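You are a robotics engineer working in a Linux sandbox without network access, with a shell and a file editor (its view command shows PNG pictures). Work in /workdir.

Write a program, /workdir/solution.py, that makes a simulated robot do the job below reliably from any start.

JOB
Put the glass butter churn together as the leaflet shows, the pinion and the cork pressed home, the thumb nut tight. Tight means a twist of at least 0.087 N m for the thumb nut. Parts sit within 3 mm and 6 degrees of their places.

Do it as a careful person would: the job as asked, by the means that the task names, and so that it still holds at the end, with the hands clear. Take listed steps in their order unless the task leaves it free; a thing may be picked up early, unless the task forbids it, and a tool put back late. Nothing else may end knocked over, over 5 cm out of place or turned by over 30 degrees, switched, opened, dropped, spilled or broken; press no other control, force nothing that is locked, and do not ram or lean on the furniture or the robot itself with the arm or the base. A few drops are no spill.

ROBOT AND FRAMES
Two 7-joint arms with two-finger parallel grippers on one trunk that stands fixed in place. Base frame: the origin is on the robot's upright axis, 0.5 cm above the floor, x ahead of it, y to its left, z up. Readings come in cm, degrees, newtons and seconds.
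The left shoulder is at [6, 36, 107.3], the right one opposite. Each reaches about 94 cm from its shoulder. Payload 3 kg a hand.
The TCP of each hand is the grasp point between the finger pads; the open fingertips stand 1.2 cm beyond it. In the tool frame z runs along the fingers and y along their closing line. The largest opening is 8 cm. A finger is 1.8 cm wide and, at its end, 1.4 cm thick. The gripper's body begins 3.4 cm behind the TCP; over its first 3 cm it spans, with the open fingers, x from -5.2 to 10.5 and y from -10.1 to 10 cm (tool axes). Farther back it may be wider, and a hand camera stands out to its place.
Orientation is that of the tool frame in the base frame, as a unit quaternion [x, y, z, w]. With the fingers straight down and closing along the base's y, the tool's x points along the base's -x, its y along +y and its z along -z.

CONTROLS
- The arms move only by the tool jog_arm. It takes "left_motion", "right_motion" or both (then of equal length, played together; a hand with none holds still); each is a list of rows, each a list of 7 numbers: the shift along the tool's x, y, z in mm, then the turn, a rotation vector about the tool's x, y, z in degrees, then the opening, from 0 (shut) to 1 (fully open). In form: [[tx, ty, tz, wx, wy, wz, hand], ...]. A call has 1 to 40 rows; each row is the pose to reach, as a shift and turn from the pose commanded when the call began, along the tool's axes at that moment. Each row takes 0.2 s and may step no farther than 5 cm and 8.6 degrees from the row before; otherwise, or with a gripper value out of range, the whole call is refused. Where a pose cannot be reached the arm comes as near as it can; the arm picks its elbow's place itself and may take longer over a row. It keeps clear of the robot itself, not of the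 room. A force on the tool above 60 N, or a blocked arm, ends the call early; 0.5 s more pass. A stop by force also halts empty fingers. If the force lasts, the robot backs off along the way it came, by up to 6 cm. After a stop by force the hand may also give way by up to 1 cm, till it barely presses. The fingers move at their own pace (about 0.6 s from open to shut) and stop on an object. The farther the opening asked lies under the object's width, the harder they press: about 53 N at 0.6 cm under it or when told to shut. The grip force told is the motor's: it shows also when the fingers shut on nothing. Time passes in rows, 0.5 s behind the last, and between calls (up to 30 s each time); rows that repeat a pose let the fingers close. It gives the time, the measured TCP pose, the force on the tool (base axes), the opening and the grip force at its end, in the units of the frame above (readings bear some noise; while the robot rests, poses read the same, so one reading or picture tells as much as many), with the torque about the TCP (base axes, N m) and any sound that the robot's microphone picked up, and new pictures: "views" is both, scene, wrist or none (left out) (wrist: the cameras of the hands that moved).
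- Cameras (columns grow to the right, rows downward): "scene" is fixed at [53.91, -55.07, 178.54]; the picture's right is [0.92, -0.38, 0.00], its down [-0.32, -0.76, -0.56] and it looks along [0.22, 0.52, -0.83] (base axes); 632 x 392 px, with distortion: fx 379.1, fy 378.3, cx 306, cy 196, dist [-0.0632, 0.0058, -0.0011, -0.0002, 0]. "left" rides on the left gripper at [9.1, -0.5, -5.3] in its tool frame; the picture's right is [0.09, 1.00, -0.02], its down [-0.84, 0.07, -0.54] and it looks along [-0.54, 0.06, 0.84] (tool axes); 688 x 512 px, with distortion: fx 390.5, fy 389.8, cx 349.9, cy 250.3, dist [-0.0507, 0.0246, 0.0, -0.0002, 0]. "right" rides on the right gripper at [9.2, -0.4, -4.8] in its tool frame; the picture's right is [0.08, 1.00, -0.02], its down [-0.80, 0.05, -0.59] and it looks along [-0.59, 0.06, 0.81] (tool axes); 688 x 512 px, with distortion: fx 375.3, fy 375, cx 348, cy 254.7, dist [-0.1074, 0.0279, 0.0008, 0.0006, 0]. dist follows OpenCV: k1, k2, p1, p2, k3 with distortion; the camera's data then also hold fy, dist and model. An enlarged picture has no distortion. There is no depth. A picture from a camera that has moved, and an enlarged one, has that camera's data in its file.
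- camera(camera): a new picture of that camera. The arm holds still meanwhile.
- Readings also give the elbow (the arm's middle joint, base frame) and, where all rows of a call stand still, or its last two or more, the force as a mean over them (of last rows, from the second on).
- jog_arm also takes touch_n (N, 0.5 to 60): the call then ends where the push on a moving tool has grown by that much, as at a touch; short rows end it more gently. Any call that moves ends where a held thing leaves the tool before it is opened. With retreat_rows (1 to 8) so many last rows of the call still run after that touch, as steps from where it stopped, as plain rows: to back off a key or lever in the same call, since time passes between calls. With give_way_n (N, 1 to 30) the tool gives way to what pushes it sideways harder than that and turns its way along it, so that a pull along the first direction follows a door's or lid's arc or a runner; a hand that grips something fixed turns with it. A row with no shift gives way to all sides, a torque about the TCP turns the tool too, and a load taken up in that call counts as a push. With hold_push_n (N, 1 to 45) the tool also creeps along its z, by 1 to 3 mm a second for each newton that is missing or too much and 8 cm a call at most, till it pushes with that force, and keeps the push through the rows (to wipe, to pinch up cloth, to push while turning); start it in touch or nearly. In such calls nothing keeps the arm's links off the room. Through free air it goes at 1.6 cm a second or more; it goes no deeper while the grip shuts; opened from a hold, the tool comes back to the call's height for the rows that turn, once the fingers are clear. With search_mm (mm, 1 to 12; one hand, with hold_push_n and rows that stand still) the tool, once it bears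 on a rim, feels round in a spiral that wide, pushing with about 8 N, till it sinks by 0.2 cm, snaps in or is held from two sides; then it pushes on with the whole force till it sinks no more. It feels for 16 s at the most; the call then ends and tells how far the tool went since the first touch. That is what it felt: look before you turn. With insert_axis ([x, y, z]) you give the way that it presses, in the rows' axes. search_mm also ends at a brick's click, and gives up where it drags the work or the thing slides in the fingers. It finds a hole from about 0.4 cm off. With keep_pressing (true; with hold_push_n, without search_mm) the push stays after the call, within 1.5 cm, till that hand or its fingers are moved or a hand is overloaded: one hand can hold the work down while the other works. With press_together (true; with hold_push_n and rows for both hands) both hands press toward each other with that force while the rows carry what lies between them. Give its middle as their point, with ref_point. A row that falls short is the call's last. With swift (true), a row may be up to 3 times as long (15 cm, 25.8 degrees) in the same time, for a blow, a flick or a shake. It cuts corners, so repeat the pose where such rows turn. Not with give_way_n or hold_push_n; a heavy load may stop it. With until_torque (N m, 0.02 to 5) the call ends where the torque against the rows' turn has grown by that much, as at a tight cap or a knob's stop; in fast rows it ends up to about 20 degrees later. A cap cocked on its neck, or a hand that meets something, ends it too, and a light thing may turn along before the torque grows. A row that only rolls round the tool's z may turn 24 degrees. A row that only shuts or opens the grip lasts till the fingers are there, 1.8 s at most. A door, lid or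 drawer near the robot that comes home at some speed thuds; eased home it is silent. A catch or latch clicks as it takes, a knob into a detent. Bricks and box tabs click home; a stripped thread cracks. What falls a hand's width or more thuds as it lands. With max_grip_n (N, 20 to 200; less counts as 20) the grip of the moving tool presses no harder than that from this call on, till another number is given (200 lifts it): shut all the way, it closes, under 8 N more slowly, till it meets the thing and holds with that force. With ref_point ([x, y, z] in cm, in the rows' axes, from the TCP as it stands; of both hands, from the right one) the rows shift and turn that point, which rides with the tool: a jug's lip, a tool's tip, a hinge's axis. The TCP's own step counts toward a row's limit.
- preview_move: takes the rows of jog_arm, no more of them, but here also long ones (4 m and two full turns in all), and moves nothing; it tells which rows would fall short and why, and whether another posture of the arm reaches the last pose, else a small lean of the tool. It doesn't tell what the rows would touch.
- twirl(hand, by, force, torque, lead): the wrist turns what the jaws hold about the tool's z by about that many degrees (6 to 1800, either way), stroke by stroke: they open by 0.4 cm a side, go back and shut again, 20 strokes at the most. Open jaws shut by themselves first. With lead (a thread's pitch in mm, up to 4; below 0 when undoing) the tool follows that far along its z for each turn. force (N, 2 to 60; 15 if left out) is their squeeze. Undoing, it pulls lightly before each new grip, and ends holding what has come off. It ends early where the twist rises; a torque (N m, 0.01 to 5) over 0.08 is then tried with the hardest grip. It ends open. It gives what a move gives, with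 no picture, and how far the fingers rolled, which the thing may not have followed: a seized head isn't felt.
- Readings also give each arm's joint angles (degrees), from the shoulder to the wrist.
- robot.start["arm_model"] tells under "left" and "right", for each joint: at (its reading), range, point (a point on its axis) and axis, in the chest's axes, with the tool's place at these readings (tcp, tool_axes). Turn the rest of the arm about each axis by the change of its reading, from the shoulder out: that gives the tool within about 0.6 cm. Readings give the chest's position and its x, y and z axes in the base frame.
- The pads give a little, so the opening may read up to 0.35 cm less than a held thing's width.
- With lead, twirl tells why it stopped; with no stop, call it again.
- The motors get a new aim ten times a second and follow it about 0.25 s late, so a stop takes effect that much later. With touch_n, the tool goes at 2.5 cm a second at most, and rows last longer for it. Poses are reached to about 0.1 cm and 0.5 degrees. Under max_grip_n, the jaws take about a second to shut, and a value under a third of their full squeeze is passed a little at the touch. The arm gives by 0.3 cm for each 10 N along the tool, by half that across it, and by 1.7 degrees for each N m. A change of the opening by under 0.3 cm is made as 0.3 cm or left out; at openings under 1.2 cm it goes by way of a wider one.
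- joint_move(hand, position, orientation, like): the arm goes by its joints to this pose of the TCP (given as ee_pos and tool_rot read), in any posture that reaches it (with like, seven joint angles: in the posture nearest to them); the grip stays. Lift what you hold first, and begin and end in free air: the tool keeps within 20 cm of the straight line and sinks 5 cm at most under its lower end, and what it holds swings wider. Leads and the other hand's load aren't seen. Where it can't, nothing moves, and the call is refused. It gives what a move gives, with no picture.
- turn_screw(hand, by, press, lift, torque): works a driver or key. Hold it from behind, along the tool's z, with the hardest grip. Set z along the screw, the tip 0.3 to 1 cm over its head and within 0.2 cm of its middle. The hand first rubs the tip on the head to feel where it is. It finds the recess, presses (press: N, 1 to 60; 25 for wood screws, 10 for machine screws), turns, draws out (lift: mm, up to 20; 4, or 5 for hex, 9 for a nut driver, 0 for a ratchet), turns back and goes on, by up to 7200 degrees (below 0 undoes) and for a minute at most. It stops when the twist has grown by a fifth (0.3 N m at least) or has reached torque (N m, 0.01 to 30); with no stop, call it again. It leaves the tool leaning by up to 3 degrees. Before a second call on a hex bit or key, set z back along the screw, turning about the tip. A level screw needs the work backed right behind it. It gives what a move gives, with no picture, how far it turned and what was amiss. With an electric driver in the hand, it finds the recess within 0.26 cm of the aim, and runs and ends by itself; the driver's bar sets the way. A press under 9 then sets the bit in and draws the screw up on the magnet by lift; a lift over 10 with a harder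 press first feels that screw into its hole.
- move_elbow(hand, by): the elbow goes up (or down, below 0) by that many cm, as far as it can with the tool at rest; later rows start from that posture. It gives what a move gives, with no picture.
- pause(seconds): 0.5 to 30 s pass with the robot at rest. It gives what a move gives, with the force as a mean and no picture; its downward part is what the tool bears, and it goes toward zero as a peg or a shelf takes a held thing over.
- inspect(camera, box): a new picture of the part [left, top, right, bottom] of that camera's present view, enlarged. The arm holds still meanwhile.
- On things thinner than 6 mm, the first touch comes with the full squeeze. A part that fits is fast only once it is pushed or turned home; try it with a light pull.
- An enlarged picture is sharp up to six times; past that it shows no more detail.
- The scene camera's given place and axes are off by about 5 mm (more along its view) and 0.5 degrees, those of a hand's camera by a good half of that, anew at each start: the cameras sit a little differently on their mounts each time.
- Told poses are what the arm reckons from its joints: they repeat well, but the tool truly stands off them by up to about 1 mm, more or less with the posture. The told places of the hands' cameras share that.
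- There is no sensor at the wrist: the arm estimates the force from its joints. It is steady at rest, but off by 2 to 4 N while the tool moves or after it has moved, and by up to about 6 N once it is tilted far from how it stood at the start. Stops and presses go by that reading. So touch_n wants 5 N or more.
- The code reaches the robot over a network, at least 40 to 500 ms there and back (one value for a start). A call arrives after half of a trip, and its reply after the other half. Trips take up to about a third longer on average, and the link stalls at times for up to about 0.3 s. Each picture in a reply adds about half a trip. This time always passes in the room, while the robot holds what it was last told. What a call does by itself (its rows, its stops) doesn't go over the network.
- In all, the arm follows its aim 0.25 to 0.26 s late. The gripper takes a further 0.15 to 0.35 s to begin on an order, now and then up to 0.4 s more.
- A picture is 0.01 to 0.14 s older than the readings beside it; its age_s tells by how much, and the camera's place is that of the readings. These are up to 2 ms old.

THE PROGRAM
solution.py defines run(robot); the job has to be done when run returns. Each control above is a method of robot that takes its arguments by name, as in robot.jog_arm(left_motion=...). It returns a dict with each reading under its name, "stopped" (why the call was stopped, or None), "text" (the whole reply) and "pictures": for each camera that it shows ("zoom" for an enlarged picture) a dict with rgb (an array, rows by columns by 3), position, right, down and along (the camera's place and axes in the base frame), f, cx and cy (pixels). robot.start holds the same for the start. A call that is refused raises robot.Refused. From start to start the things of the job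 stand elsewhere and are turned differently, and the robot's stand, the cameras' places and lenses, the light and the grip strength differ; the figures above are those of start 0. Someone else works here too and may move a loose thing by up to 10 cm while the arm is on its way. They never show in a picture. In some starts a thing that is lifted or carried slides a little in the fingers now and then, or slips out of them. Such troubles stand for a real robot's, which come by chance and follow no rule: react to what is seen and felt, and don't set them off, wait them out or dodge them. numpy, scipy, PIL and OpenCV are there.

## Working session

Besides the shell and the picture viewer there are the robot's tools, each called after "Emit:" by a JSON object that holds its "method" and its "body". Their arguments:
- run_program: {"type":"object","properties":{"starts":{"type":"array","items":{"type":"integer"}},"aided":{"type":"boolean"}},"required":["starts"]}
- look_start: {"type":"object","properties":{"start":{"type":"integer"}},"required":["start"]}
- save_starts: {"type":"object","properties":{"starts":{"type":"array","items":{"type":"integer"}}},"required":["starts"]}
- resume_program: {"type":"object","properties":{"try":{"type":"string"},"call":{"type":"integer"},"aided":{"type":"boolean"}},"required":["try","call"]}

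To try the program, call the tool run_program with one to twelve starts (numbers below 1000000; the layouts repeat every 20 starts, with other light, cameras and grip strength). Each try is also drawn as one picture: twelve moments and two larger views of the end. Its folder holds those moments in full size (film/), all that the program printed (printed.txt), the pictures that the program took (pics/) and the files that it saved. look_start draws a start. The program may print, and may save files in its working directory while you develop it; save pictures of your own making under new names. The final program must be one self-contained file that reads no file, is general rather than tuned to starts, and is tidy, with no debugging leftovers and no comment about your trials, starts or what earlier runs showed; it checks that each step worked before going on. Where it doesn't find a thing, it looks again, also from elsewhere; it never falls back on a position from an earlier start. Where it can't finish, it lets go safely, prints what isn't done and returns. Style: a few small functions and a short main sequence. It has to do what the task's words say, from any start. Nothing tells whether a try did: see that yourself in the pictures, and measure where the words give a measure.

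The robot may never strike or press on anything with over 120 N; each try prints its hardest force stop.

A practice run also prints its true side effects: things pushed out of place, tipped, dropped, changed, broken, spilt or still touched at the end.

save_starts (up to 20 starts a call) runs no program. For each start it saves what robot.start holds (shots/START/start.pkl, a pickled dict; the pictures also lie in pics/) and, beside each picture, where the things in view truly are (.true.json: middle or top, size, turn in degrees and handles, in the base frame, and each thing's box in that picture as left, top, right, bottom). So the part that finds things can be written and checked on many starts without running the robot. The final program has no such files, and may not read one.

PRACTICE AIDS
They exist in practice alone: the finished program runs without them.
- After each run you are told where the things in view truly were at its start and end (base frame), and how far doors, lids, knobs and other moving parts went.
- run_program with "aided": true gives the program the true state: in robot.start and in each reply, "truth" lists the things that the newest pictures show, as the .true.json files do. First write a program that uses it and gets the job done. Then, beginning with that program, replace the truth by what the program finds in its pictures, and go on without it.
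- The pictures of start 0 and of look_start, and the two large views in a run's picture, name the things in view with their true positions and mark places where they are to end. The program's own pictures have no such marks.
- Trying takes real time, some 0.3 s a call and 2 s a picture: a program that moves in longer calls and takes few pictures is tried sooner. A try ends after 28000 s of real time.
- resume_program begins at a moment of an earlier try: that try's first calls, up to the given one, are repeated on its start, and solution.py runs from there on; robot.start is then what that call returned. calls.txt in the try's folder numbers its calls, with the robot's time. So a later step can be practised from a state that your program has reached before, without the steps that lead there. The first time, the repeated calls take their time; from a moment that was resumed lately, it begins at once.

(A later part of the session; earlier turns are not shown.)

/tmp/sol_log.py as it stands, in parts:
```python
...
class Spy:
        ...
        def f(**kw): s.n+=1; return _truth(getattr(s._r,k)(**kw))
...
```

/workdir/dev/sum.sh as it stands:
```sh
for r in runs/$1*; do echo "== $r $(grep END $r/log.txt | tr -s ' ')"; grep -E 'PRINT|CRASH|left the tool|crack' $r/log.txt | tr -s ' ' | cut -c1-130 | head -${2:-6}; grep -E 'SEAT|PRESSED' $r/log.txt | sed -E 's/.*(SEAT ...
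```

```bash
cd /workdir; bash dev/sum.sh 021
```

```text
== runs/021_start44  369 #354 END cpu 54 pics 149
 281 #256 PRINT could not find the lid
 292 #268 PRINT the lid was not where it had been
 324 #305 PRINT could not find the lid
 336 #317 PRINT the lid was not where it had been
 369 #354 PRINT could not find the lid
 369 #354 CRASH Trouble('gave up on the washer') ['run', 'run', 'perform', 'perform']
paddle [ 0. -0.06 -0.12] 0.2;lid [ 0.1 -0.01 0.25] 0.2;[-0.01 0.08 -0.05];pinion [-0.08 -0.03 0.08] 0.1;wheel [-0.02 0.01 0.22] 1.1;
== runs/021_start45  233 #208 END cpu 14 pics 62
 233 #208 CRASH Refused('row 1 steps farther than a row can; nothing moved') ['run', 'run', 'perform', 'perform', 'install', 'thre
paddle [ 0.06 -0.02 0.22] 0.3;lid [0.06 0.01 0.32] 0.2;[ 0.08 0. -0.49];pinion [0.06 0.01 0.07] 0.6;wheel [-0.11 -0.06 0.14] 0.1;
== runs/021_start46  299 #262 END cpu 45 pics 117
 186 #157 PRINT the wheel does not sit well in the fingers
 193 #164 PRINT the wheel does not sit well in the fingers
 227 #197 PRINT could not find the lid
 264 #229 PRINT could not find the lid
 299 #262 PRINT could not find the lid
 299 #262 CRASH Trouble('gave up on the wheel') ['run', 'run', 'perform', 'perform']
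paddle [-0.07 -0.06 -0.18] 0.3;lid [0.04 0.01 0.16] 0.3;[ 0.1 0.04 -0.02];pinion [-0.05 -0.07 0.05] 0.2;
== runs/021_start47  741 #586 END cpu 30 pics 164
paddle None;lid [-0.05 -0.05 0.03] 0.1;[-0.01 0.05 -0.14];pinion [-0.03 -0.07 -0.02] 0.2;wheel [0.08 0.43 0.08] 1.3;washer None;nut [ 0.05 -0.06 0.22] 1.4;[-0.03 0.05 0.4 ];cork [0.32 0.12 0.4 ] 0.6;
== runs/021_start48  324 #301 END cpu 32 pics 112
 269 #233 PRINT the lid was not where it had been
 285 #253 PRINT the lid was not where it had been
 301 #272 PRINT the lid was not where it had been
 316 #293 PRINT the lid was not where it had been
 324 #301 PRINT the lid was not where it had been
 324 #301 CRASH Trouble('gave up on the washer') ['run', 'run', 'perform', 'perform']
paddle [ 0.1 -0.02 -0.14] 0.2;lid [ 0.02 -0.05 0.13] 0.1;[ 0.06 0.02 -0.23];pinion [-0.04 -0.1 -0.05] 0.5;wheel [-0.08 -0.05 0.14] 1.1;
== runs/021_start49  339 #264 END cpu 24 pics 85
 305 #231 PRINT the lid was not where it had been
 312 #238 PRINT the lid was not where it had been
 323 #250 PRINT the lid was not where it had been
 331 #257 PRINT the lid was not where it had been
 339 #264 PRINT the lid was not where it had been
 339 #264 CRASH Trouble('gave up on the washer') ['run', 'run', 'perform', 'perform']
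paddle [ 0.1 0.09 -0.13] 4.2;lid None;[-0.01 0.13 -0.08];pinion [-0.02 -0.06 0.01] 0.6;wheel [-0.07 -0.04 0.17] 0.7;
== runs/021_start50  391 #359 END cpu 40 pics 126
 168 #159 PRINT could not find the lid
 343 #316 PRINT could not find the lid
 391 #359 CRASH Refused('row 1 steps farther than a row can; nothing moved') ['run', 'run', 'perform', 'perform', 'screw_nut', '_s
paddle [-0.12 -0.06 -0.01] 5.1;lid None;[ 0.01 0.15 -0.13];pinion [-0.04 -0. 0.02] 0.3;wheel [-0.09 -0.06 0.16] 1.4;washer [-0.07 0.04 0.12] 0.2;nut None;
== runs/021_start51  125 #112 END cpu 27 pics 75
 70 #54 jog set() row 5 (left hand): the held thing left the tool heard: thud [ 70.83 49.52 128.53] fz -0.4 tw -0.02 gap 0.0
 70 #54 PRINT the left hand was stopped on its way: stopped in row 5 (left hand): the held thing left the tool; the commanded pose
 125 #112 CRASH Trouble('could not find the paddle') ['run', 'run', 'perform', 'perform', 'recover', 'scan']
```

```bash
cd /workdir && cat > dev/f.sh <<'E'
# f.sh RUN from to n [exclude]
sed -n "/$2/,/$3/p" runs/$1/log.txt | grep -v " plan ${5:+\|$5}" | sed 's/ in hand/ ih/; s/(right hand): //; s/(left hand): //; s/  */ /g; s/\[ /[/g; s/array//; s/ t0 / /' | head -$4 | cut -c1-${W:-135}; echo
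E
bash dev/f.sh 021_start45 'pick   washer' END 9 glance; bash dev/f.sh 021_start46 'install  wheel' 'sit well' 22 'glance\|settle'; bash dev/f.sh 021_start47 'turned 1[89]' END 30 'settle\|glance cork\|glance wheel'; bash dev/f.sh 021_start50 'pick   nut' 'screw' 14 settle; cat runs/021*/log.txt | grep -o 'settle.*' | sort | uniq -c | tr -s ' \n' ' '
```

```text
 208 #186 > pick washer 20.91 35
 217 #192 examine washer[73.68 -28.96 98.64] y0 t0.1 ERR[0.08 0.04 0.34] y-3 
 220 #194 settle 0.07 0
 223 #197 check_hold washer[73.68 -28.97 101.15] y-0 t0.5 ERR[0.18 0.03 0.35] y-3 q0.92 v[58] gap 2.13 ih [-0.45 -0.01 0.72]
 223 #197 > thread_on washer -1.60
 229 #202 find_entry [74.54 8.99 115.84] ('q0.61 v[60]', ([74.52, 8.97, 115.64]))
 231 #205 check_hold washer[70.92 3.72 118.33] y-19 t0.4 ERR[0.12 0.02 0.33] y-2 q0.99 v[61] gap 2.13 ih [-0.5 -0.04 0.74]
 233 #208 CRASH Refused('row 1 steps farther than a row can; nothing moved') ['run', 'run', 'perform', 'perform', 'install', 'thread_on
 233 #208 END cpu 14 pics 62

 143 #125 > install wheel
 143 #125 > turn_round wheel -21.25
 143 #125 > pick wheel -132.38 0
 153 #131 examine wheel[73.58 -14.56 89.18] y165 t1.0 ERR[0.18 0.14 0.08] y0 
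 160 #137 check_hold wheel[73.54 -14.59 91.69] y155 t0.6 ERR[0.14 0.11 0.09] y-10 q0.75 v[47] gap 1.1 ih [-1.07 -2.16 4.44]
 169 #141 lower -0.23 
 172 #143 > pick wheel 12.64 41
 178 #150 examine wheel[73.35 -14.61 89.23] y-20 t1.6 ERR[-0.15 0.09 0.13] y0 
 186 #157 PRINT the wheel does not sit well in the fingers
 186 #157 > install wheel
 186 #157 > thread_on wheel 34.89
 192 #162 find_entry [78.07 11.22 103.52] ('q0.70 v[52]', ([78.2 , 11.15, 103.48]))
 193 #164 PRINT the wheel does not sit well in the fingers
 193 #164 > install wheel
 193 #164 > thread_on wheel 34.89
 195 #166 > scan lid
 227 #197 PRINT could not find the lid
 227 #197 > recover 
 227 #197 > install wheel
 227 #197 > thread_on wheel 34.89
 234 #200 > scan lid
 264 #229 PRINT could not find the lid

 558 #429 turned 1812/2105 by 18 swing -1 tw -0.01 rel -165.0 lid -11.0 wh 0.0 z 87.8
 560 #431 turned 1830/2105 by 18 swing -0 tw 0.09 rel -165.0 lid -11.0 wh 0.0 z 87.8
 561 #433 turned 1848/2105 by 18 swing -1 tw 0.06 rel -165.0 lid -11.0 wh 0.0 z 87.8
 563 #435 turned 1864/2105 by 17 swing 0 tw 0.15 rel -165.0 lid -11.0 wh 0.0 z 87.8
 570 #440 turned 1883/2105 by 18 swing -1 tw 0.01 rel -165.0 lid -11.0 wh 0.0 z 87.8
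 572 #442 turned 1901/2105 by 18 swing -1 tw 0.08 rel -165.0 lid -11.0 wh 0.0 z 87.8
 574 #444 turned 1918/2105 by 17 swing 1 tw 0.14 rel -165.0 lid -11.0 wh 0.0 z 87.8
 575 #446 turned 1935/2105 by 18 swing 1 tw 0.26 rel -165.0 lid -11.0 wh 0.0 z 87.8
 582 #451 turned 1954/2105 by 18 swing -1 tw 0.28 rel -165.0 lid -11.0 wh 0.0 z 87.8
 583 #453 turned 1971/2105 by 18 swing 0 tw 0.13 rel -165.0 lid -11.0 wh 0.0 z 87.8
 585 #455 turned 1989/2105 by 18 swing 0 tw 0.22 rel -165.0 lid -11.0 wh 0.0 z 87.8
 587 #457 turned 2007/2105 by 18 swing 0 tw 0.28 rel -165.0 lid -11.0 wh 0.0 z 87.8
 595 #463 turned 2024/2105 by 18 swing 0 tw 0.12 rel -165.0 lid -11.0 wh 0.0 z 87.8
 596 #465 turned 2042/2105 by 18 swing 0 tw 0.02 rel -165.0 lid -11.0 wh 0.0 z 87.8
 598 #467 turned 2060/2105 by 18 swing 0 tw 0.19 rel -165.0 lid -11.0 wh 0.0 z 87.8
 599 #469 turned 2077/2105 by 18 swing 1 tw 0.26 rel -165.0 lid -11.0 wh 0.0 z 87.8
 607 #474 turned 2096/2105 by 18 swing -0 tw 0.16 rel -165.0 lid -11.0 wh 0.0 z 87.8
 608 #476 turned 2113/2105 by 18 swing 0 tw 0.24 rel -165.0 lid -11.0 wh 0.0 z 87.8
 610 #478 turned 2131/2105 by 18 swing -0 tw 0.09 rel -165.0 lid -11.0 wh 0.0 z 87.8
 611 #480 turned 2149/2105 by 18 swing 1 tw 0.19 rel -165.0 lid -11.0 wh 0.0 z 87.8
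 618 #485 turned 2167/2105 by 18 swing -0 tw 0.19 rel -165.0 lid -11.0 wh 0.0 z 87.8
 620 #487 turned 2185/2105 by 18 swing -0 tw 0.23 rel -165.0 lid -11.0 wh 0.0 z 87.8
 622 #489 turned 2203/2105 by 18 swing -0 tw 0.13 rel -165.0 lid -11.0 wh 0.0 z 87.8
 623 #491 turned 2221/2105 by 17 swing -1 tw 0.32 rel -165.0 lid -11.0 wh 0.0 z 87.8
 631 #497 turned 2238/2105 by 18 swing 1 tw 0.12 rel -165.0 lid -11.0 wh 0.0 z 87.8
 633 #499 turned 2256/2105 by 18 swing -0 tw 0.12 rel -165.0 lid -11.0 wh 0.0 z 87.8
 635 #501 turned 2275/2105 by 18 swing -1 tw 0.25 rel -165.0 lid -11.0 wh 0.0 z 87.8
 636 #503 turned 2292/2105 by 18 swing 1 tw 0.1 rel -165.0 lid -11.0 wh 0.0 z 87.8
 643 #508 turned 2310/2105 by 18 swing -1 tw -0.03 rel -165.0 lid -11.0 wh 0.0 z 87.8
 645 #510 turned 2328/2105 by 18 swing 0 tw 0.16 rel -165.0 lid -11.0 wh 0.0 z 87.8

 293 #268 > pick nut 1.47 35
 300 #272 glance nut[67.65 -34.49 86.24] y-0 t0.1 ERR[0.05 0.01 0.14] y-120 v90 (nut q0.73)
 301 #274 glance nut[67.63 -34.47 86.24] y0 t0.4 ERR[0.03 0.03 0.14] y-120 v91 (nut q0.64)
 301 #274 examine nut[67.64 -34.49 86.28] y0 t0.7 ERR[0.04 0.01 0.18] y-120 
 306 #279 check_hold nut[67.65 -34.46 89.02] y0 t1.5 ERR[0.05 0.04 0.42] y-119 q0.73 v[92] gap 2.28 ih [-0.86 -0.03 1.17]
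 306 #279 > thread_on nut 14.50
 312 #283 glance v93 (lid q0.47) true [73.5, -3.7, 100.5] t0
 312 #283 > scan lid
 315 #287 glance v95 (lid q0.47) true [73.5, -3.7, 100.5] t0
 315 #288 glance v96 (lid q0.18) true [73.5, -3.7, 100.5] t0
 315 #289 glance v97 (lid q0.23) true [73.5, -3.7, 100.5] t0
 318 #292 glance v99 (lid q0.45) true [73.5, -3.7, 100.5] t0
 318 #293 glance v100 (lid q0.24) true [73.5, -3.7, 100.5] t0
 322 #296 glance v102 (lid q0.47) true [73.5, -3.7, 100.5] t0

 3 settle 0.03 0 3 settle 0.03 1 3 settle 0.03 2 4 settle 0.03 3 4 settle 0.03 4 1 settle 0.03 5 15 settle 0.03 6 22 settle 0.07 0 15 settle 0.07 1 9 settle 0.07 2 1 settle 0.07 3 2 settle 0.07 4 1 settle 0.07 5 2 settle', '_j', 'jog', 'f', 'call', '_answer'] 
```

```bash
cd /workdir && wc -l src/* dev/*
```

```text
  193 src/10_things.py
  262 src/20_vision.py
  141 src/30_hand.py
  165 src/40_bench.py
  287 src/50_job.py
   48 dev/ba.py
   45 dev/base.py
   63 dev/base2.py
    5 dev/build.py
   33 dev/collect.py
   13 dev/ed.py
    2 dev/f.sh
   47 dev/gba.py
   19 dev/head.py
    6 dev/lib.py
   76 dev/log.py
   41 dev/meas.py
   12 dev/mont.py
   22 dev/rec.py
    5 dev/resume.py
    8 dev/show.py
    1 dev/sum.sh
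   27 dev/viz.py
 1521 total
```

```bash
cd /workdir && cat src/10_things.py
```

```text
"""Put the glass butter churn together: paddle, lid, pinion, crank wheel, washer, thumb nut, cork.

Lengths are in cm and angles in degrees. Things are found by fitting edge models to the hand cameras'
pictures; the kit's size and the counter's height are measured anew at every start.
"""
from dataclasses import dataclass, field, replace
from functools import lru_cache

import cv2
import numpy as np
from scipy.spatial.transform import Rotation

UP = np.array([0.0, 0.0, 1.0])


class Trouble(Exception):
    """A step did not work."""


# ---------------------------------------------------------------- geometry

def norm(vectors):
    return np.linalg.norm(vectors, axis=-1)


def wrap(angle, period=360):
    return (angle + period / 2) % period - period / 2


def bearing(vector):
    return np.degrees(np.arctan2(vector[1], vector[0]))


def level(angle):
    """Horizontal unit vectors at these bearings."""
    angle = np.radians(angle)
    return np.stack([np.cos(angle), np.sin(angle), 0 * angle], axis=-1)


def at_height(point, z):
    return np.array([point[0], point[1], z])


def turn(rotvec):
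    return Rotation.from_rotvec(rotvec, degrees=True).as_matrix()


def turn_vector(matrix):
    return Rotation.from_matrix(matrix).as_rotvec(degrees=True)


def attitude(heading, lean):
    """Tool axes: fingers closing level, leaning from straight down toward the heading, camera ahead."""
    return turn(UP * heading) @ turn([0, -lean, 0]) @ np.diag([1.0, -1.0, -1.0])


# ---------------------------------------------------------------- the kit

@dataclass
class Shape:
    """A thing at its nominal size, upright on its foot."""
    drums: tuple = ()   # solid cylinders: (radius, bottom, top, x of the axis)
    rings: tuple = ()   # further circular edges: (radius, height, x of the axis)
    wires: tuple = ()   # further straight edges: (end, end)
    cores: tuple = ()   # cylinders that hide what is behind them, but show no edges
    bulk: tuple = ()    # further cylinders that a hand has to keep out of
    colour: str = ""
    patch: tuple = ()   # where the colour shows from above: (radius, height)
    yaws: tuple = (0,)  # turns about its axis that change its outline
    turns: tuple = ()   # turns that only move its stud or handle
    found: float = 0.5  # the share of its edges that a picture has to show


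def gear_wires(teeth, root, tip):
    corners = [level(360 * (tooth + part) / teeth) * radius + UP * 0.89 for tooth in range(teeth)
               for part, radius in ((0, root), (0.17, tip), (0.45, tip), (0.62, root))]
    return tuple(zip(corners, corners[1:] + corners[:1]))


def blade_wires():
    edges = [((3.6, -0.3, 8.4), (3.6, 0.3, 8.4))]
    edges += [((0.5, y, 8.4), (3.6, y, 8.4)) for y in (-0.3, 0.3)]
    return tuple(np.array(edge) @ turn(UP * angle) for edge in edges for angle in (0, 90, 180, 270))


def pad_wires():
    tip = ((0.85, 4.2, 1.03), (0.85, 5.15, 1.03))
    return tuple(np.array(edge) * [1, side, 1] for edge in (*PAD_SEAMS, tip) for side in (-1, 1))


PAD_SEAMS = (((0.9, 4.93, -0.45), (0.9, 4.93, 0.9)), ((0.75, 4.81, -0.555), (-0.7, 4.81, -0.555)))
STUD, CORK_HOLE, HANDLE = 4.31, -3.0, 2.53
SHAPES = {
    "pads": Shape(wires=pad_wires()),
    "jar": Shape(rings=((4.9, 12.2, 0), (5.4, 13, 0), (5.35, 0.6, 0), (1.2, 3.2, 0), (0.9, 3.2, 0), (0.44, 2.5, 0)),
                 bulk=((5.8, 0, 13.16, 0),), found=0.42),
    "paddle": Shape(drums=((0.4, 8.5, 16.07, 0),), rings=((0.2, 16.4, 0),), wires=blade_wires(),
                    bulk=((3.7, 3, 8.5, 0), (0.4, 0, 16.4, 0)), colour="wood", patch=(0.55, 8.5),
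                    yaws=range(0, 90, 4)),
    "lid": Shape(drums=((5.7, 0, 1.35, 0), (1.205, 1.5, 3.12, 0), (0.9, 1.5, 3.12, STUD), (0.4, 3.12, 5.56, STUD)),
                 rings=((0.465, 3.12, 0), (0.728, 1.5, CORK_HOLE), (0.29, 5.78, STUD)), bulk=((0.4, 3, 5.8, STUD),),
                 colour="teal", patch=(5.0, 1.5), turns=range(0, 360, 3)),
    "stud": Shape(drums=((0.4, 4.8, 5.56, 0),), rings=((0.29, 5.78, 0),)),
    "pinion": Shape(drums=((0.752, 0.92, 1.83, 0),), rings=((0.443, 1.83, 0),), wires=gear_wires(12, 0.925, 1.235),
                    cores=((1.08, 0, 0.89, 0),), bulk=((1.24, 0, 0.9, 0),), colour="brass", patch=(0.65, 1.83),
                    yaws=range(0, 30, 5)),
    "wheel": Shape(drums=((0.905, 0.87, 1.29, 0), (0.32, 0.87, 3.5, HANDLE), (0.59, 3.95, 5.97, HANDLE)),
                   rings=((0.445, 1.29, 0), (0.3, 6.45, HANDLE)), wires=gear_wires(35, 2.975, 3.295),
                   cores=((3.15, 0, 0.87, 0),), bulk=((3.3, 0, 0.9, 0), (0.62, 3.5, 6.5, HANDLE)), colour="red",
                   patch=(2.4, 0.87), yaws=range(0, 10, 2), turns=tuple(np.arange(35) * 360 / 35)),
    "washer": Shape(drums=((1.05, 0, 0.3, 0),), rings=((0.432, 0.3, 0),), colour="steel", patch=(0.75, 0.3)),
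    "nut": Shape(drums=((1.3, 0.25, 1.55, 0),), rings=((1.25, 1.7, 0),), bulk=((1.3, 0, 1.72, 0),),
                 colour="brass", patch=(0.6, 1.72)),
    "cork": Shape(drums=((1.095, 0.6, 1.95, 0),), rings=((0.895, 2.23, 0),), bulk=((1.1, 0, 2.23, 0),),
                  colour="wood", patch=(0.6, 2.23)),
}


@dataclass
class Thing:
    """A shape, stretched to the kit's size, at a pose."""
    name: str
    foot: np.ndarray
    scale: np.ndarray
    axes: np.ndarray = field(default_factory=lambda: np.eye(3))

    @property
    def shape(self):
        return SHAPES[self.name]

    @property
    def yaw(self):
        return bearing(self.axes[:, 0])

    @property
    def tilt(self):
        return np.degrees(np.arccos(min(1, self.axes[2, 2])))

    def world(self, points):
        return self.foot + (np.asarray(points) * self.scale) @ self.axes.T

    def local(self, points):
        return (points - self.foot) @ self.axes / self.scale

    def nudged(self, step):
        """After a shift (3 numbers), a turn (3) and a relative growth in width and height (2)."""
        return Thing(self.name, self.foot + step[:3], self.scale * (1 + step[[6, 6, 7]]), turn(step[3:6]) @ self.axes)

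    def swung(self, rotvec, pivot):
        """After a turn about a point."""
        return replace(self, foot=pivot + turn(rotvec) @ (self.foot - pivot), axes=turn(rotvec) @ self.axes)

    def cylinders(self):
        """Upright cylinders that hold the thing: rows of x, y, top, radius."""
        return np.array([[*self.world([x, 0, top]), radius * self.scale[0]]
                         for radius, _, top, x in self.shape.drums + self.shape.bulk])

    def hull(self):
        """Points all round the thing."""
        return self.world(np.vstack([level(np.arange(0, 360, 30)) * radius + [x, 0, z]
                                     for radius, *ends, x in self.shape.drums + self.shape.bulk for z in ends]))


@dataclass
class Step:
    """How a part is taken and where it goes. Heights on the part and on its base are nominal."""
    side: str           # the hand that fits it
    rest: float         # the height of its foot over the counter as it is laid out
    grip: tuple         # x of the gripped axis, and the height that the fingertips come down to
    width: float        # the width there
    squeeze: float      # newtons
    base: str           # what it goes on
    seat: tuple         # x and height of its foot on the base
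    entry: float        # the height on the base at which it has to be threaded on
    press: float = 0    # newtons that press it home


STEPS = {
    "paddle": Step("left", 1.0, (0, 14.0), 0.8, 40, "jar", (0, 1.0), 3.25),
    "lid": Step("left", 1.0, (0, 1.75), 2.4, 60, "paddle", (0, 11.15), 16.4),
    "pinion": Step("right", 1.0, (0, 0.3), 2.0, 60, "lid", (0, 3.25), 5.25, 45),
    "wheel": Step("right", 2.0, (HANDLE, 3.9), 1.2, 50, "lid", (STUD, 3.12), 5.78),
    "washer": Step("right", 2.0, (0, -0.7), 2.1, 30, "lid", (STUD, 4.43), 5.78),
    "nut": Step("right", 1.0, (0, 0.3), 2.55, 40, "lid", (STUD, 5.48), 5.78),
    "cork": Step("right", 1.2, (0, 0.95), 2.2, 60, "lid", (CORK_HOLE, 0.9), 1.5, 45),
}


def grip_point(part, lean):
    """Where the TCP goes to take a part."""
    x, tips = STEPS[part.name].grip
    depth = 1.1 * np.cos(np.radians(lean)) + 0.9 * np.sin(np.radians(lean))
    return part.world([x, 0, tips + depth / part.scale[2]])
```

```bash
cd /workdir && cat src/20_vision.py
```

```text
# ---------------------------------------------------------------- seeing

# Ranges of log(red / green) and log(blue / green), less those of the surroundings.
COLOURS = {
    "teal": ((-1.5, -0.18), (-0.3, 0.5)),
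    "red": ((0.38, 3.0), (-0.45, 0.8)),
    "brass": ((0.04, 0.6), (-4.0, -0.38)),
    "wood": ((0.08, 0.42), (-0.65, -0.04)),
    "steel": ((-0.25, -0.025), (0.05, 0.45)),
}


def sample(image, pixels):
    """The image's values at these pixels; zero outside it."""
    flat = pixels.reshape(-1, 2).astype(np.float32)
    grid = np.pad(flat, ((0, -len(flat) % 1024), (0, 0))).reshape(-1, 1024, 2)
    values = cv2.remap(image, grid, None, cv2.INTER_LINEAR).reshape(-1, *image.shape[2:])
    return values[:len(flat)].reshape(pixels.shape[:-1] + image.shape[2:])


class View:
    """A hand camera's picture, with the camera's place corrected as the hand has found it to be."""

    def __init__(self, picture, hand):
        self.rgb = np.asarray(picture["rgb"], np.float32)
        self.size = np.array(self.rgb.shape[1::-1])
        self.focal = np.array([picture["f"], picture.get("fy", picture["f"])])
        self.middle = np.array([picture["cx"], picture["cy"]])
        self.dist = np.array(picture.get("dist", np.zeros(5)), float)
        self.tcp, self.tool, self.gap = hand.tcp, hand.axes, hand.gap
        told = np.column_stack([picture[key] for key in ("right", "down", "along")])
        twist = hand.axes @ hand.camera_turn @ hand.axes.T
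        self.eye = hand.tcp + twist @ (picture["position"] - hand.tcp) + hand.axes @ hand.camera_shift
        self.axes = twist @ told
        self.smooth = cv2.GaussianBlur(self.rgb, (0, 0), 1.0)

    def project(self, points):
        seen = (points - self.eye) @ self.axes
        flat = seen[..., :2] / np.maximum(seen[..., 2:], 0.1)
        square = np.minimum((flat ** 2).sum(-1, keepdims=True), 2)
        return self.middle + self.focal * flat * (1 + square * (self.dist[0] + square * self.dist[1]))

    def ray(self, pixel):
        flat = ((np.asarray(pixel) - self.middle) / self.focal).reshape(1, 1, 2)
        ray = self.axes @ np.append(cv2.undistortPoints(flat, np.eye(3), self.dist), 1)
        return ray / norm(ray)

    def density(self, point):
        """Pixels per cm at a point."""
        return self.focal[0] / max((point - self.eye) @ self.axes[:, 2], 3)

    def shows(self, points, border=3):
        pixels = self.project(points)
        return np.all((pixels > border) & (pixels < self.size - 1 - border), axis=-1)

    def mask(self, colour, window):
        """Where a colour stands out from the `window` pixels around it."""
        logs = np.log(self.smooth + 6)
        hue = logs - logs[..., [1]]
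        small = np.clip(128 + 100 * hue[4::8, 4::8], 0, 255).astype(np.uint8)
        half = int(np.clip(window / 16, 3, 40))
        around = cv2.medianBlur(np.pad(small, ((half, half), (half, half), (0, 0)), "reflect"), 2 * half + 1)
        hue -= (cv2.resize(around[half:-half, half:-half], tuple(self.size)) - 127.5) / 100
        low, high = np.transpose(COLOURS[colour])
        return np.all((hue[..., ::2] > low) & (hue[..., ::2] < high), axis=-1).astype(np.float32)

    def grain(self, blur):
        """Each pixel's edge direction as a vector of the doubled angle, up to 1 long at a clear edge."""
        image = cv2.GaussianBlur(self.rgb, (0, 0), blur)
        dy, dx = np.gradient(image * blur, axis=(0, 1))
        xx, yy, xy = (dx * dx).sum(-1), (dy * dy).sum(-1), (dx * dy).sum(-1)
        return (np.dstack([xx - yy, 2 * xy]) / (xx + yy + 12)[..., None]).astype(np.float32)


def behind_thing(points, eye, thing):
    """Which points a thing's drums hide from the eye."""
    start = thing.local(points)
    way = thing.local(eye) - start
    hidden = np.zeros(len(points), bool)
    for radius, bottom, top, x in thing.shape.drums + thing.shape.cores:
        enter = np.maximum((bottom + 0.02 - start[:, 2]) / way[:, 2], 0)
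        leave = (top - 0.02 - start[:, 2]) / way[:, 2]
        off = start[:, :2] - [x, 0]
        nearest = np.clip(-(off * way[:, :2]).sum(1) / (norm(way[:, :2]) ** 2 + 1e-9), enter, leave)
        hidden |= (enter < leave) & (norm(off + nearest[:, None] * way[:, :2]) < radius - 0.004)
    return hidden


def behind_fingers(points, view):
    start = (points - view.tcp) @ view.tool
    way = (view.eye - points) @ view.tool + 1e-9
    hidden = np.zeros(len(points), bool)
    for box in (((-1.05, -0.06, -1.3), (1.0, 1.45, 1.3)), ((-1.2, 0.5, -4), (1.25, 2.5, -0.5))):
        for side in (-1, 1):
            times = ((np.array(box) + [0, view.gap / 2, 0])[:, None] * [1, side, 1] - start) / way
            hidden |= np.maximum(times.min(0).max(1), 0) < times.max(0).min(1)
    return hidden


def edge_points(shape, eye, spacing, most):
    """Points on a shape's edges as the eye would see them, and the edges' directions there."""
    circles, wires, points, ways = list(shape.rings), list(shape.wires), [], []
    for radius, bottom, top, x in shape.drums:
        circles += [(radius, top, x), (radius, bottom, x)]
        off = eye[:2] - [x, 0]
        if norm(off) > 1.5 * radius:
            spread = np.degrees(np.arccos(radius / norm(off)))
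            sides = level(bearing(off) + np.array([-spread, spread])) * radius + [x, 0, 0]
            wires += [(side + UP * bottom, side + UP * top) for side in sides]
    for radius, z, x in circles:
        angles = np.linspace(0, 360, int(np.clip(6.3 * radius / spacing, 12, most)), endpoint=False)
        points.append(level(angles) * radius + [x, 0, z])
        ways.append(level(angles + 90))
    starts, ends = np.reshape(wires, (-1, 2, 3)).transpose(1, 0, 2)
    counts = np.ceil(norm(np.cross(ends - starts, eye - ends)) / norm(eye - ends) / spacing - 0.3)
    wire, place = np.nonzero(np.arange(counts.max(initial=0)) < counts[:, None])
    spans = (ends - starts)[wire]
    points.append(starts[wire] + ((place + 0.5) / counts[wire])[:, None] * spans)
    return np.vstack(points), np.vstack(ways + [spans / norm(spans)[:, None]])


def outline(thing, view, spacing, others=(), most=120):
    """A thing's unhidden edge points, in its own frame, and the edges' normals in the picture."""
    points, ways = edge_points(thing.shape, thing.local(view.eye), spacing, most)
    world = thing.world(points)
    hidden = behind_fingers(world, view) & (thing.name != "pads")
    for body in (thing, *others):
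        hidden |= behind_thing(world, view.eye, body)
    along = (view.project(thing.world(points + 0.01 * ways)) - view.project(world))[~hidden]
    return points[~hidden], along[:, ::-1] * [1, -1] / (norm(along)[:, None] + 1e-9)


def edge_match(view, grain, thing, shifts, others):
    """How many of the thing's edge points agree with the picture after each of these shifts, and out of how many."""
    points, normals = outline(thing, view, 0.25, others, most=24)
    if len(points) < 8:
        return np.zeros(len(shifts)), 8
    nx, ny = normals.T
    edges = sample(grain, view.project(thing.world(points) + shifts[:, None]))
    return (edges[..., 0] * (nx * nx - ny * ny) + edges[..., 1] * 2 * nx * ny).sum(1), len(points)


def colour_match(view, thing, shifts):
    """How much of the thing's colour shows where it should after each of these shifts."""
    if not thing.shape.colour:
        return np.ones(len(shifts))
    radius, z = thing.shape.patch
    patch = thing.world(level(np.arange(0, 360, 30)) * radius + UP * z)
    mask = view.mask(thing.shape.colour, 6 * thing.cylinders()[:, 3].max() * view.density(thing.foot))
    return sample(mask, view.project(patch + shifts[:, None])).mean(1)


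def search(view, guess, radius, step, yaws=(0,), count=1, others=()):
    """The best matches for a thing on a level grid around a guess, each at least 2 cm from the better ones."""
    ticks = np.arange(-round(radius / step), round(radius / step) + 1) * step
    shifts = np.stack(np.meshgrid(ticks, ticks, [0.0]), -1).reshape(-1, 3)
    shifts = shifts[norm(shifts) < radius + step / 2]
    colours = colour_match(view, guess, shifts) if radius > 3 else np.zeros(len(shifts))
    likely = np.argsort(-colours)[:2000 if len(yaws) > 1 else None]
    shifts, grain = shifts[likely], view.grain(max(0.7, 0.4 * step * view.density(guess.foot)))
    turned = [replace(guess, axes=guess.axes @ turn(UP * yaw)) for yaw in yaws]
    agreeing, totals = zip(*(edge_match(view, grain, thing, shifts, others) for thing in turned))
    scores = 0.4 * colours[likely] + np.array(agreeing) / np.mean(totals)
    found = []
    for _ in range(count):
        yaw, place = np.unravel_index(scores.argmax(), scores.shape)
        found.append(replace(turned[yaw], foot=guess.foot + shifts[place]))
        scores[:, norm(shifts - shifts[place]) < 2] = -9
    return found


def nearest_edges(view, pixels, normals, reach):
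    """For each pixel, how far along its normal the picture's edge lies, and how clear that is (0 to 1)."""
    offsets = np.arange(-reach - 2, reach + 2.1, 0.5)
    profile = sample(view.smooth, pixels[:, None] + offsets[:, None] * normals[:, None])
    slope, offsets = norm(profile[:, 4:] - profile[:, :-4]) / 2, offsets[3:-3]
    before, here, after = slope[:, :-2], slope[:, 1:-1], slope[:, 2:]
    merit = np.sqrt(here) * (here >= before) * (here > after) * np.exp(-0.7 * (offsets / reach) ** 2)
    best = (np.arange(len(pixels)), merit.argmax(1))
    fraction = (after - before)[best] / np.maximum(2 * (2 * here - before - after)[best], 1e-6)
    clear = (merit[best] > 0) * here[best] ** 2 / (here[best] ** 2 + 4)
    return offsets[best[1]] + 0.5 * np.clip(fraction, -0.5, 0.5), clear


def edge_errors(view, thing, reach, others):
    """The distances from a thing's edges to the picture's, how clear those are, and how a nudge moves them."""
    points, normals = outline(thing, view, 5 / view.density(thing.foot), others)
    shown = view.shows(thing.world(points), reach + 3)
    points, normals = points[shown], normals[shown]
    if len(points) < 8:
        return np.zeros(1), np.zeros(1), np.zeros((1, 8))
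    pixels = view.project(thing.world(points))
    slopes = [((view.project(thing.nudged(step).world(points)) - pixels) * normals).sum(1) * 1e3
              for step in np.eye(8) / 1e3]
    return *nearest_edges(view, pixels, normals, reach), np.column_stack(slopes)


def freedom(place=1.0, height=0.05, tilt=0.0, yaw=10.0, width=0.0, tallness=0.0):
    """How far a fit may take each of a thing's numbers from the guess."""
    return np.array([place, place, height, tilt, tilt, yaw, width, tallness]) + 1e-6


def fit(views, guess, spread, others=(), reach=8):
    """Pulls a thing's edges onto the pictures'. Gives the thing and the share of its edges that are there."""
    step = np.zeros(8)
    for reach in np.ceil(np.geomspace(reach, 1.9, 6)):
        errors = [edge_errors(view, guess.nudged(step), reach, others) for view in views]
        distance, clear, slopes = map(np.concatenate, zip(*errors))
        change = np.zeros(8)
        for tolerance in reach * np.array([1, 0.5, 0.35, 0.3]):
            weights = 0.3 * clear / (1 + ((distance - slopes @ change) / tolerance) ** 2) ** 2
            normal = (slopes.T * weights) @ slopes + np.diag(spread ** -2)
            change = np.linalg.solve(normal, (slopes.T * weights) @ distance - step / spread ** 2)
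        step += change
    return guess.nudged(step), np.mean((clear > 0.4) & (abs(distance - slopes @ change) < 1.3))


def place_pads(views, pads):
    """Shifts the finger pads to where the pictures go from their black to the fingers' white."""
    ticks = np.arange(-1.4, 1.41, 0.08)
    shifts = np.stack(np.meshgrid(ticks, ticks, ticks), -1).reshape(-1, 1, 3)
    score = -0.05 * norm(shifts[:, 0]) ** 2
    for view, side in zip(views, (-1, 1)):
        seams = np.vstack([np.linspace(*seam, 8) for seam in PAD_SEAMS]) * [1, side, 1]
        light = np.log(view.smooth.mean(-1) + 30)
        inner, outer = (pads.world(seams + [0, side * off, 0]) + shifts for off in (-0.07, 0.07))
        contrast = sample(light, view.project(outer)) - sample(light, view.project(inner))
        score += np.where(view.shows(inner) & view.shows(outer), np.minimum(contrast, 0.5), 0.25).mean(1)
    return replace(pads, foot=pads.foot + shifts[score.argmax(), 0])


def recognise(view, guess, slack, spread, others=()):
    """Finds a thing up to `slack` away from a guess, at any turn, and fits it."""
    reach = np.clip(0.15 * view.density(guess.foot), 5, 14)
    rough = search(view, guess, slack, max(slack / 12, 0.05), guess.shape.yaws, others=others)[0]
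    if guess.shape.turns:
        rough = fit([view], rough, spread, others, reach)[0]
        rough = search(view, rough, 0, 0.25, guess.shape.turns, others=others)[0]
    if guess.name == "paddle":   # it can lean in its socket, which the blades hardly show
        blades, grain = rough.world([0, 0, 8.4]), view.grain(0.04 * view.density(rough.world([0, 0, 16])))
        rough = rough.swung(np.degrees(np.cross(rough.axes[:, 2], UP)), blades)
        leaning = [rough.swung([x, y, 0], blades) for x in range(-5, 6) for y in range(-5, 6) if x * x + y * y < 27]
        rough = max(leaning, key=lambda thing: np.divide(*edge_match(view, grain, thing, np.zeros((1, 3)), others)))
    return fit([view], rough, spread, others, reach)


def rough_lid(views):
    """The lid's place and size, from its patch of colour in two or more pictures."""
    sights = []
    for view in views:
        mask = cv2.morphologyEx(view.mask("teal", 600).astype(np.uint8), cv2.MORPH_OPEN, np.ones((5, 5)))
        outlines = cv2.findContours(mask, cv2.RETR_EXTERNAL, cv2.CHAIN_APPROX_NONE)[0]
        discs = [(cv2.contourArea(cv2.convexHull(line)), *cv2.minEnclosingCircle(line)) for line in outlines]
        discs = [(area, middle) for area, middle, radius in discs if radius > 25 and area > 2.4 * radius ** 2]
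        if discs:
            area, middle = max(discs)
            sights.append((view, np.eye(3) - np.outer(view.ray(middle), view.ray(middle)), np.sqrt(area / np.pi)))
    if len(sights) < 2:
        return None
    top = np.linalg.solve(sum(across for _, across, _ in sights), sum(across @ view.eye for view, across, _ in sights))
    width = np.median([radius / view.density(top) for view, _, radius in sights]) / 5.7
    return Thing("lid", top - UP * 1.2, np.array([width, width, 1])) if 0.7 < width < 1.35 else None
```

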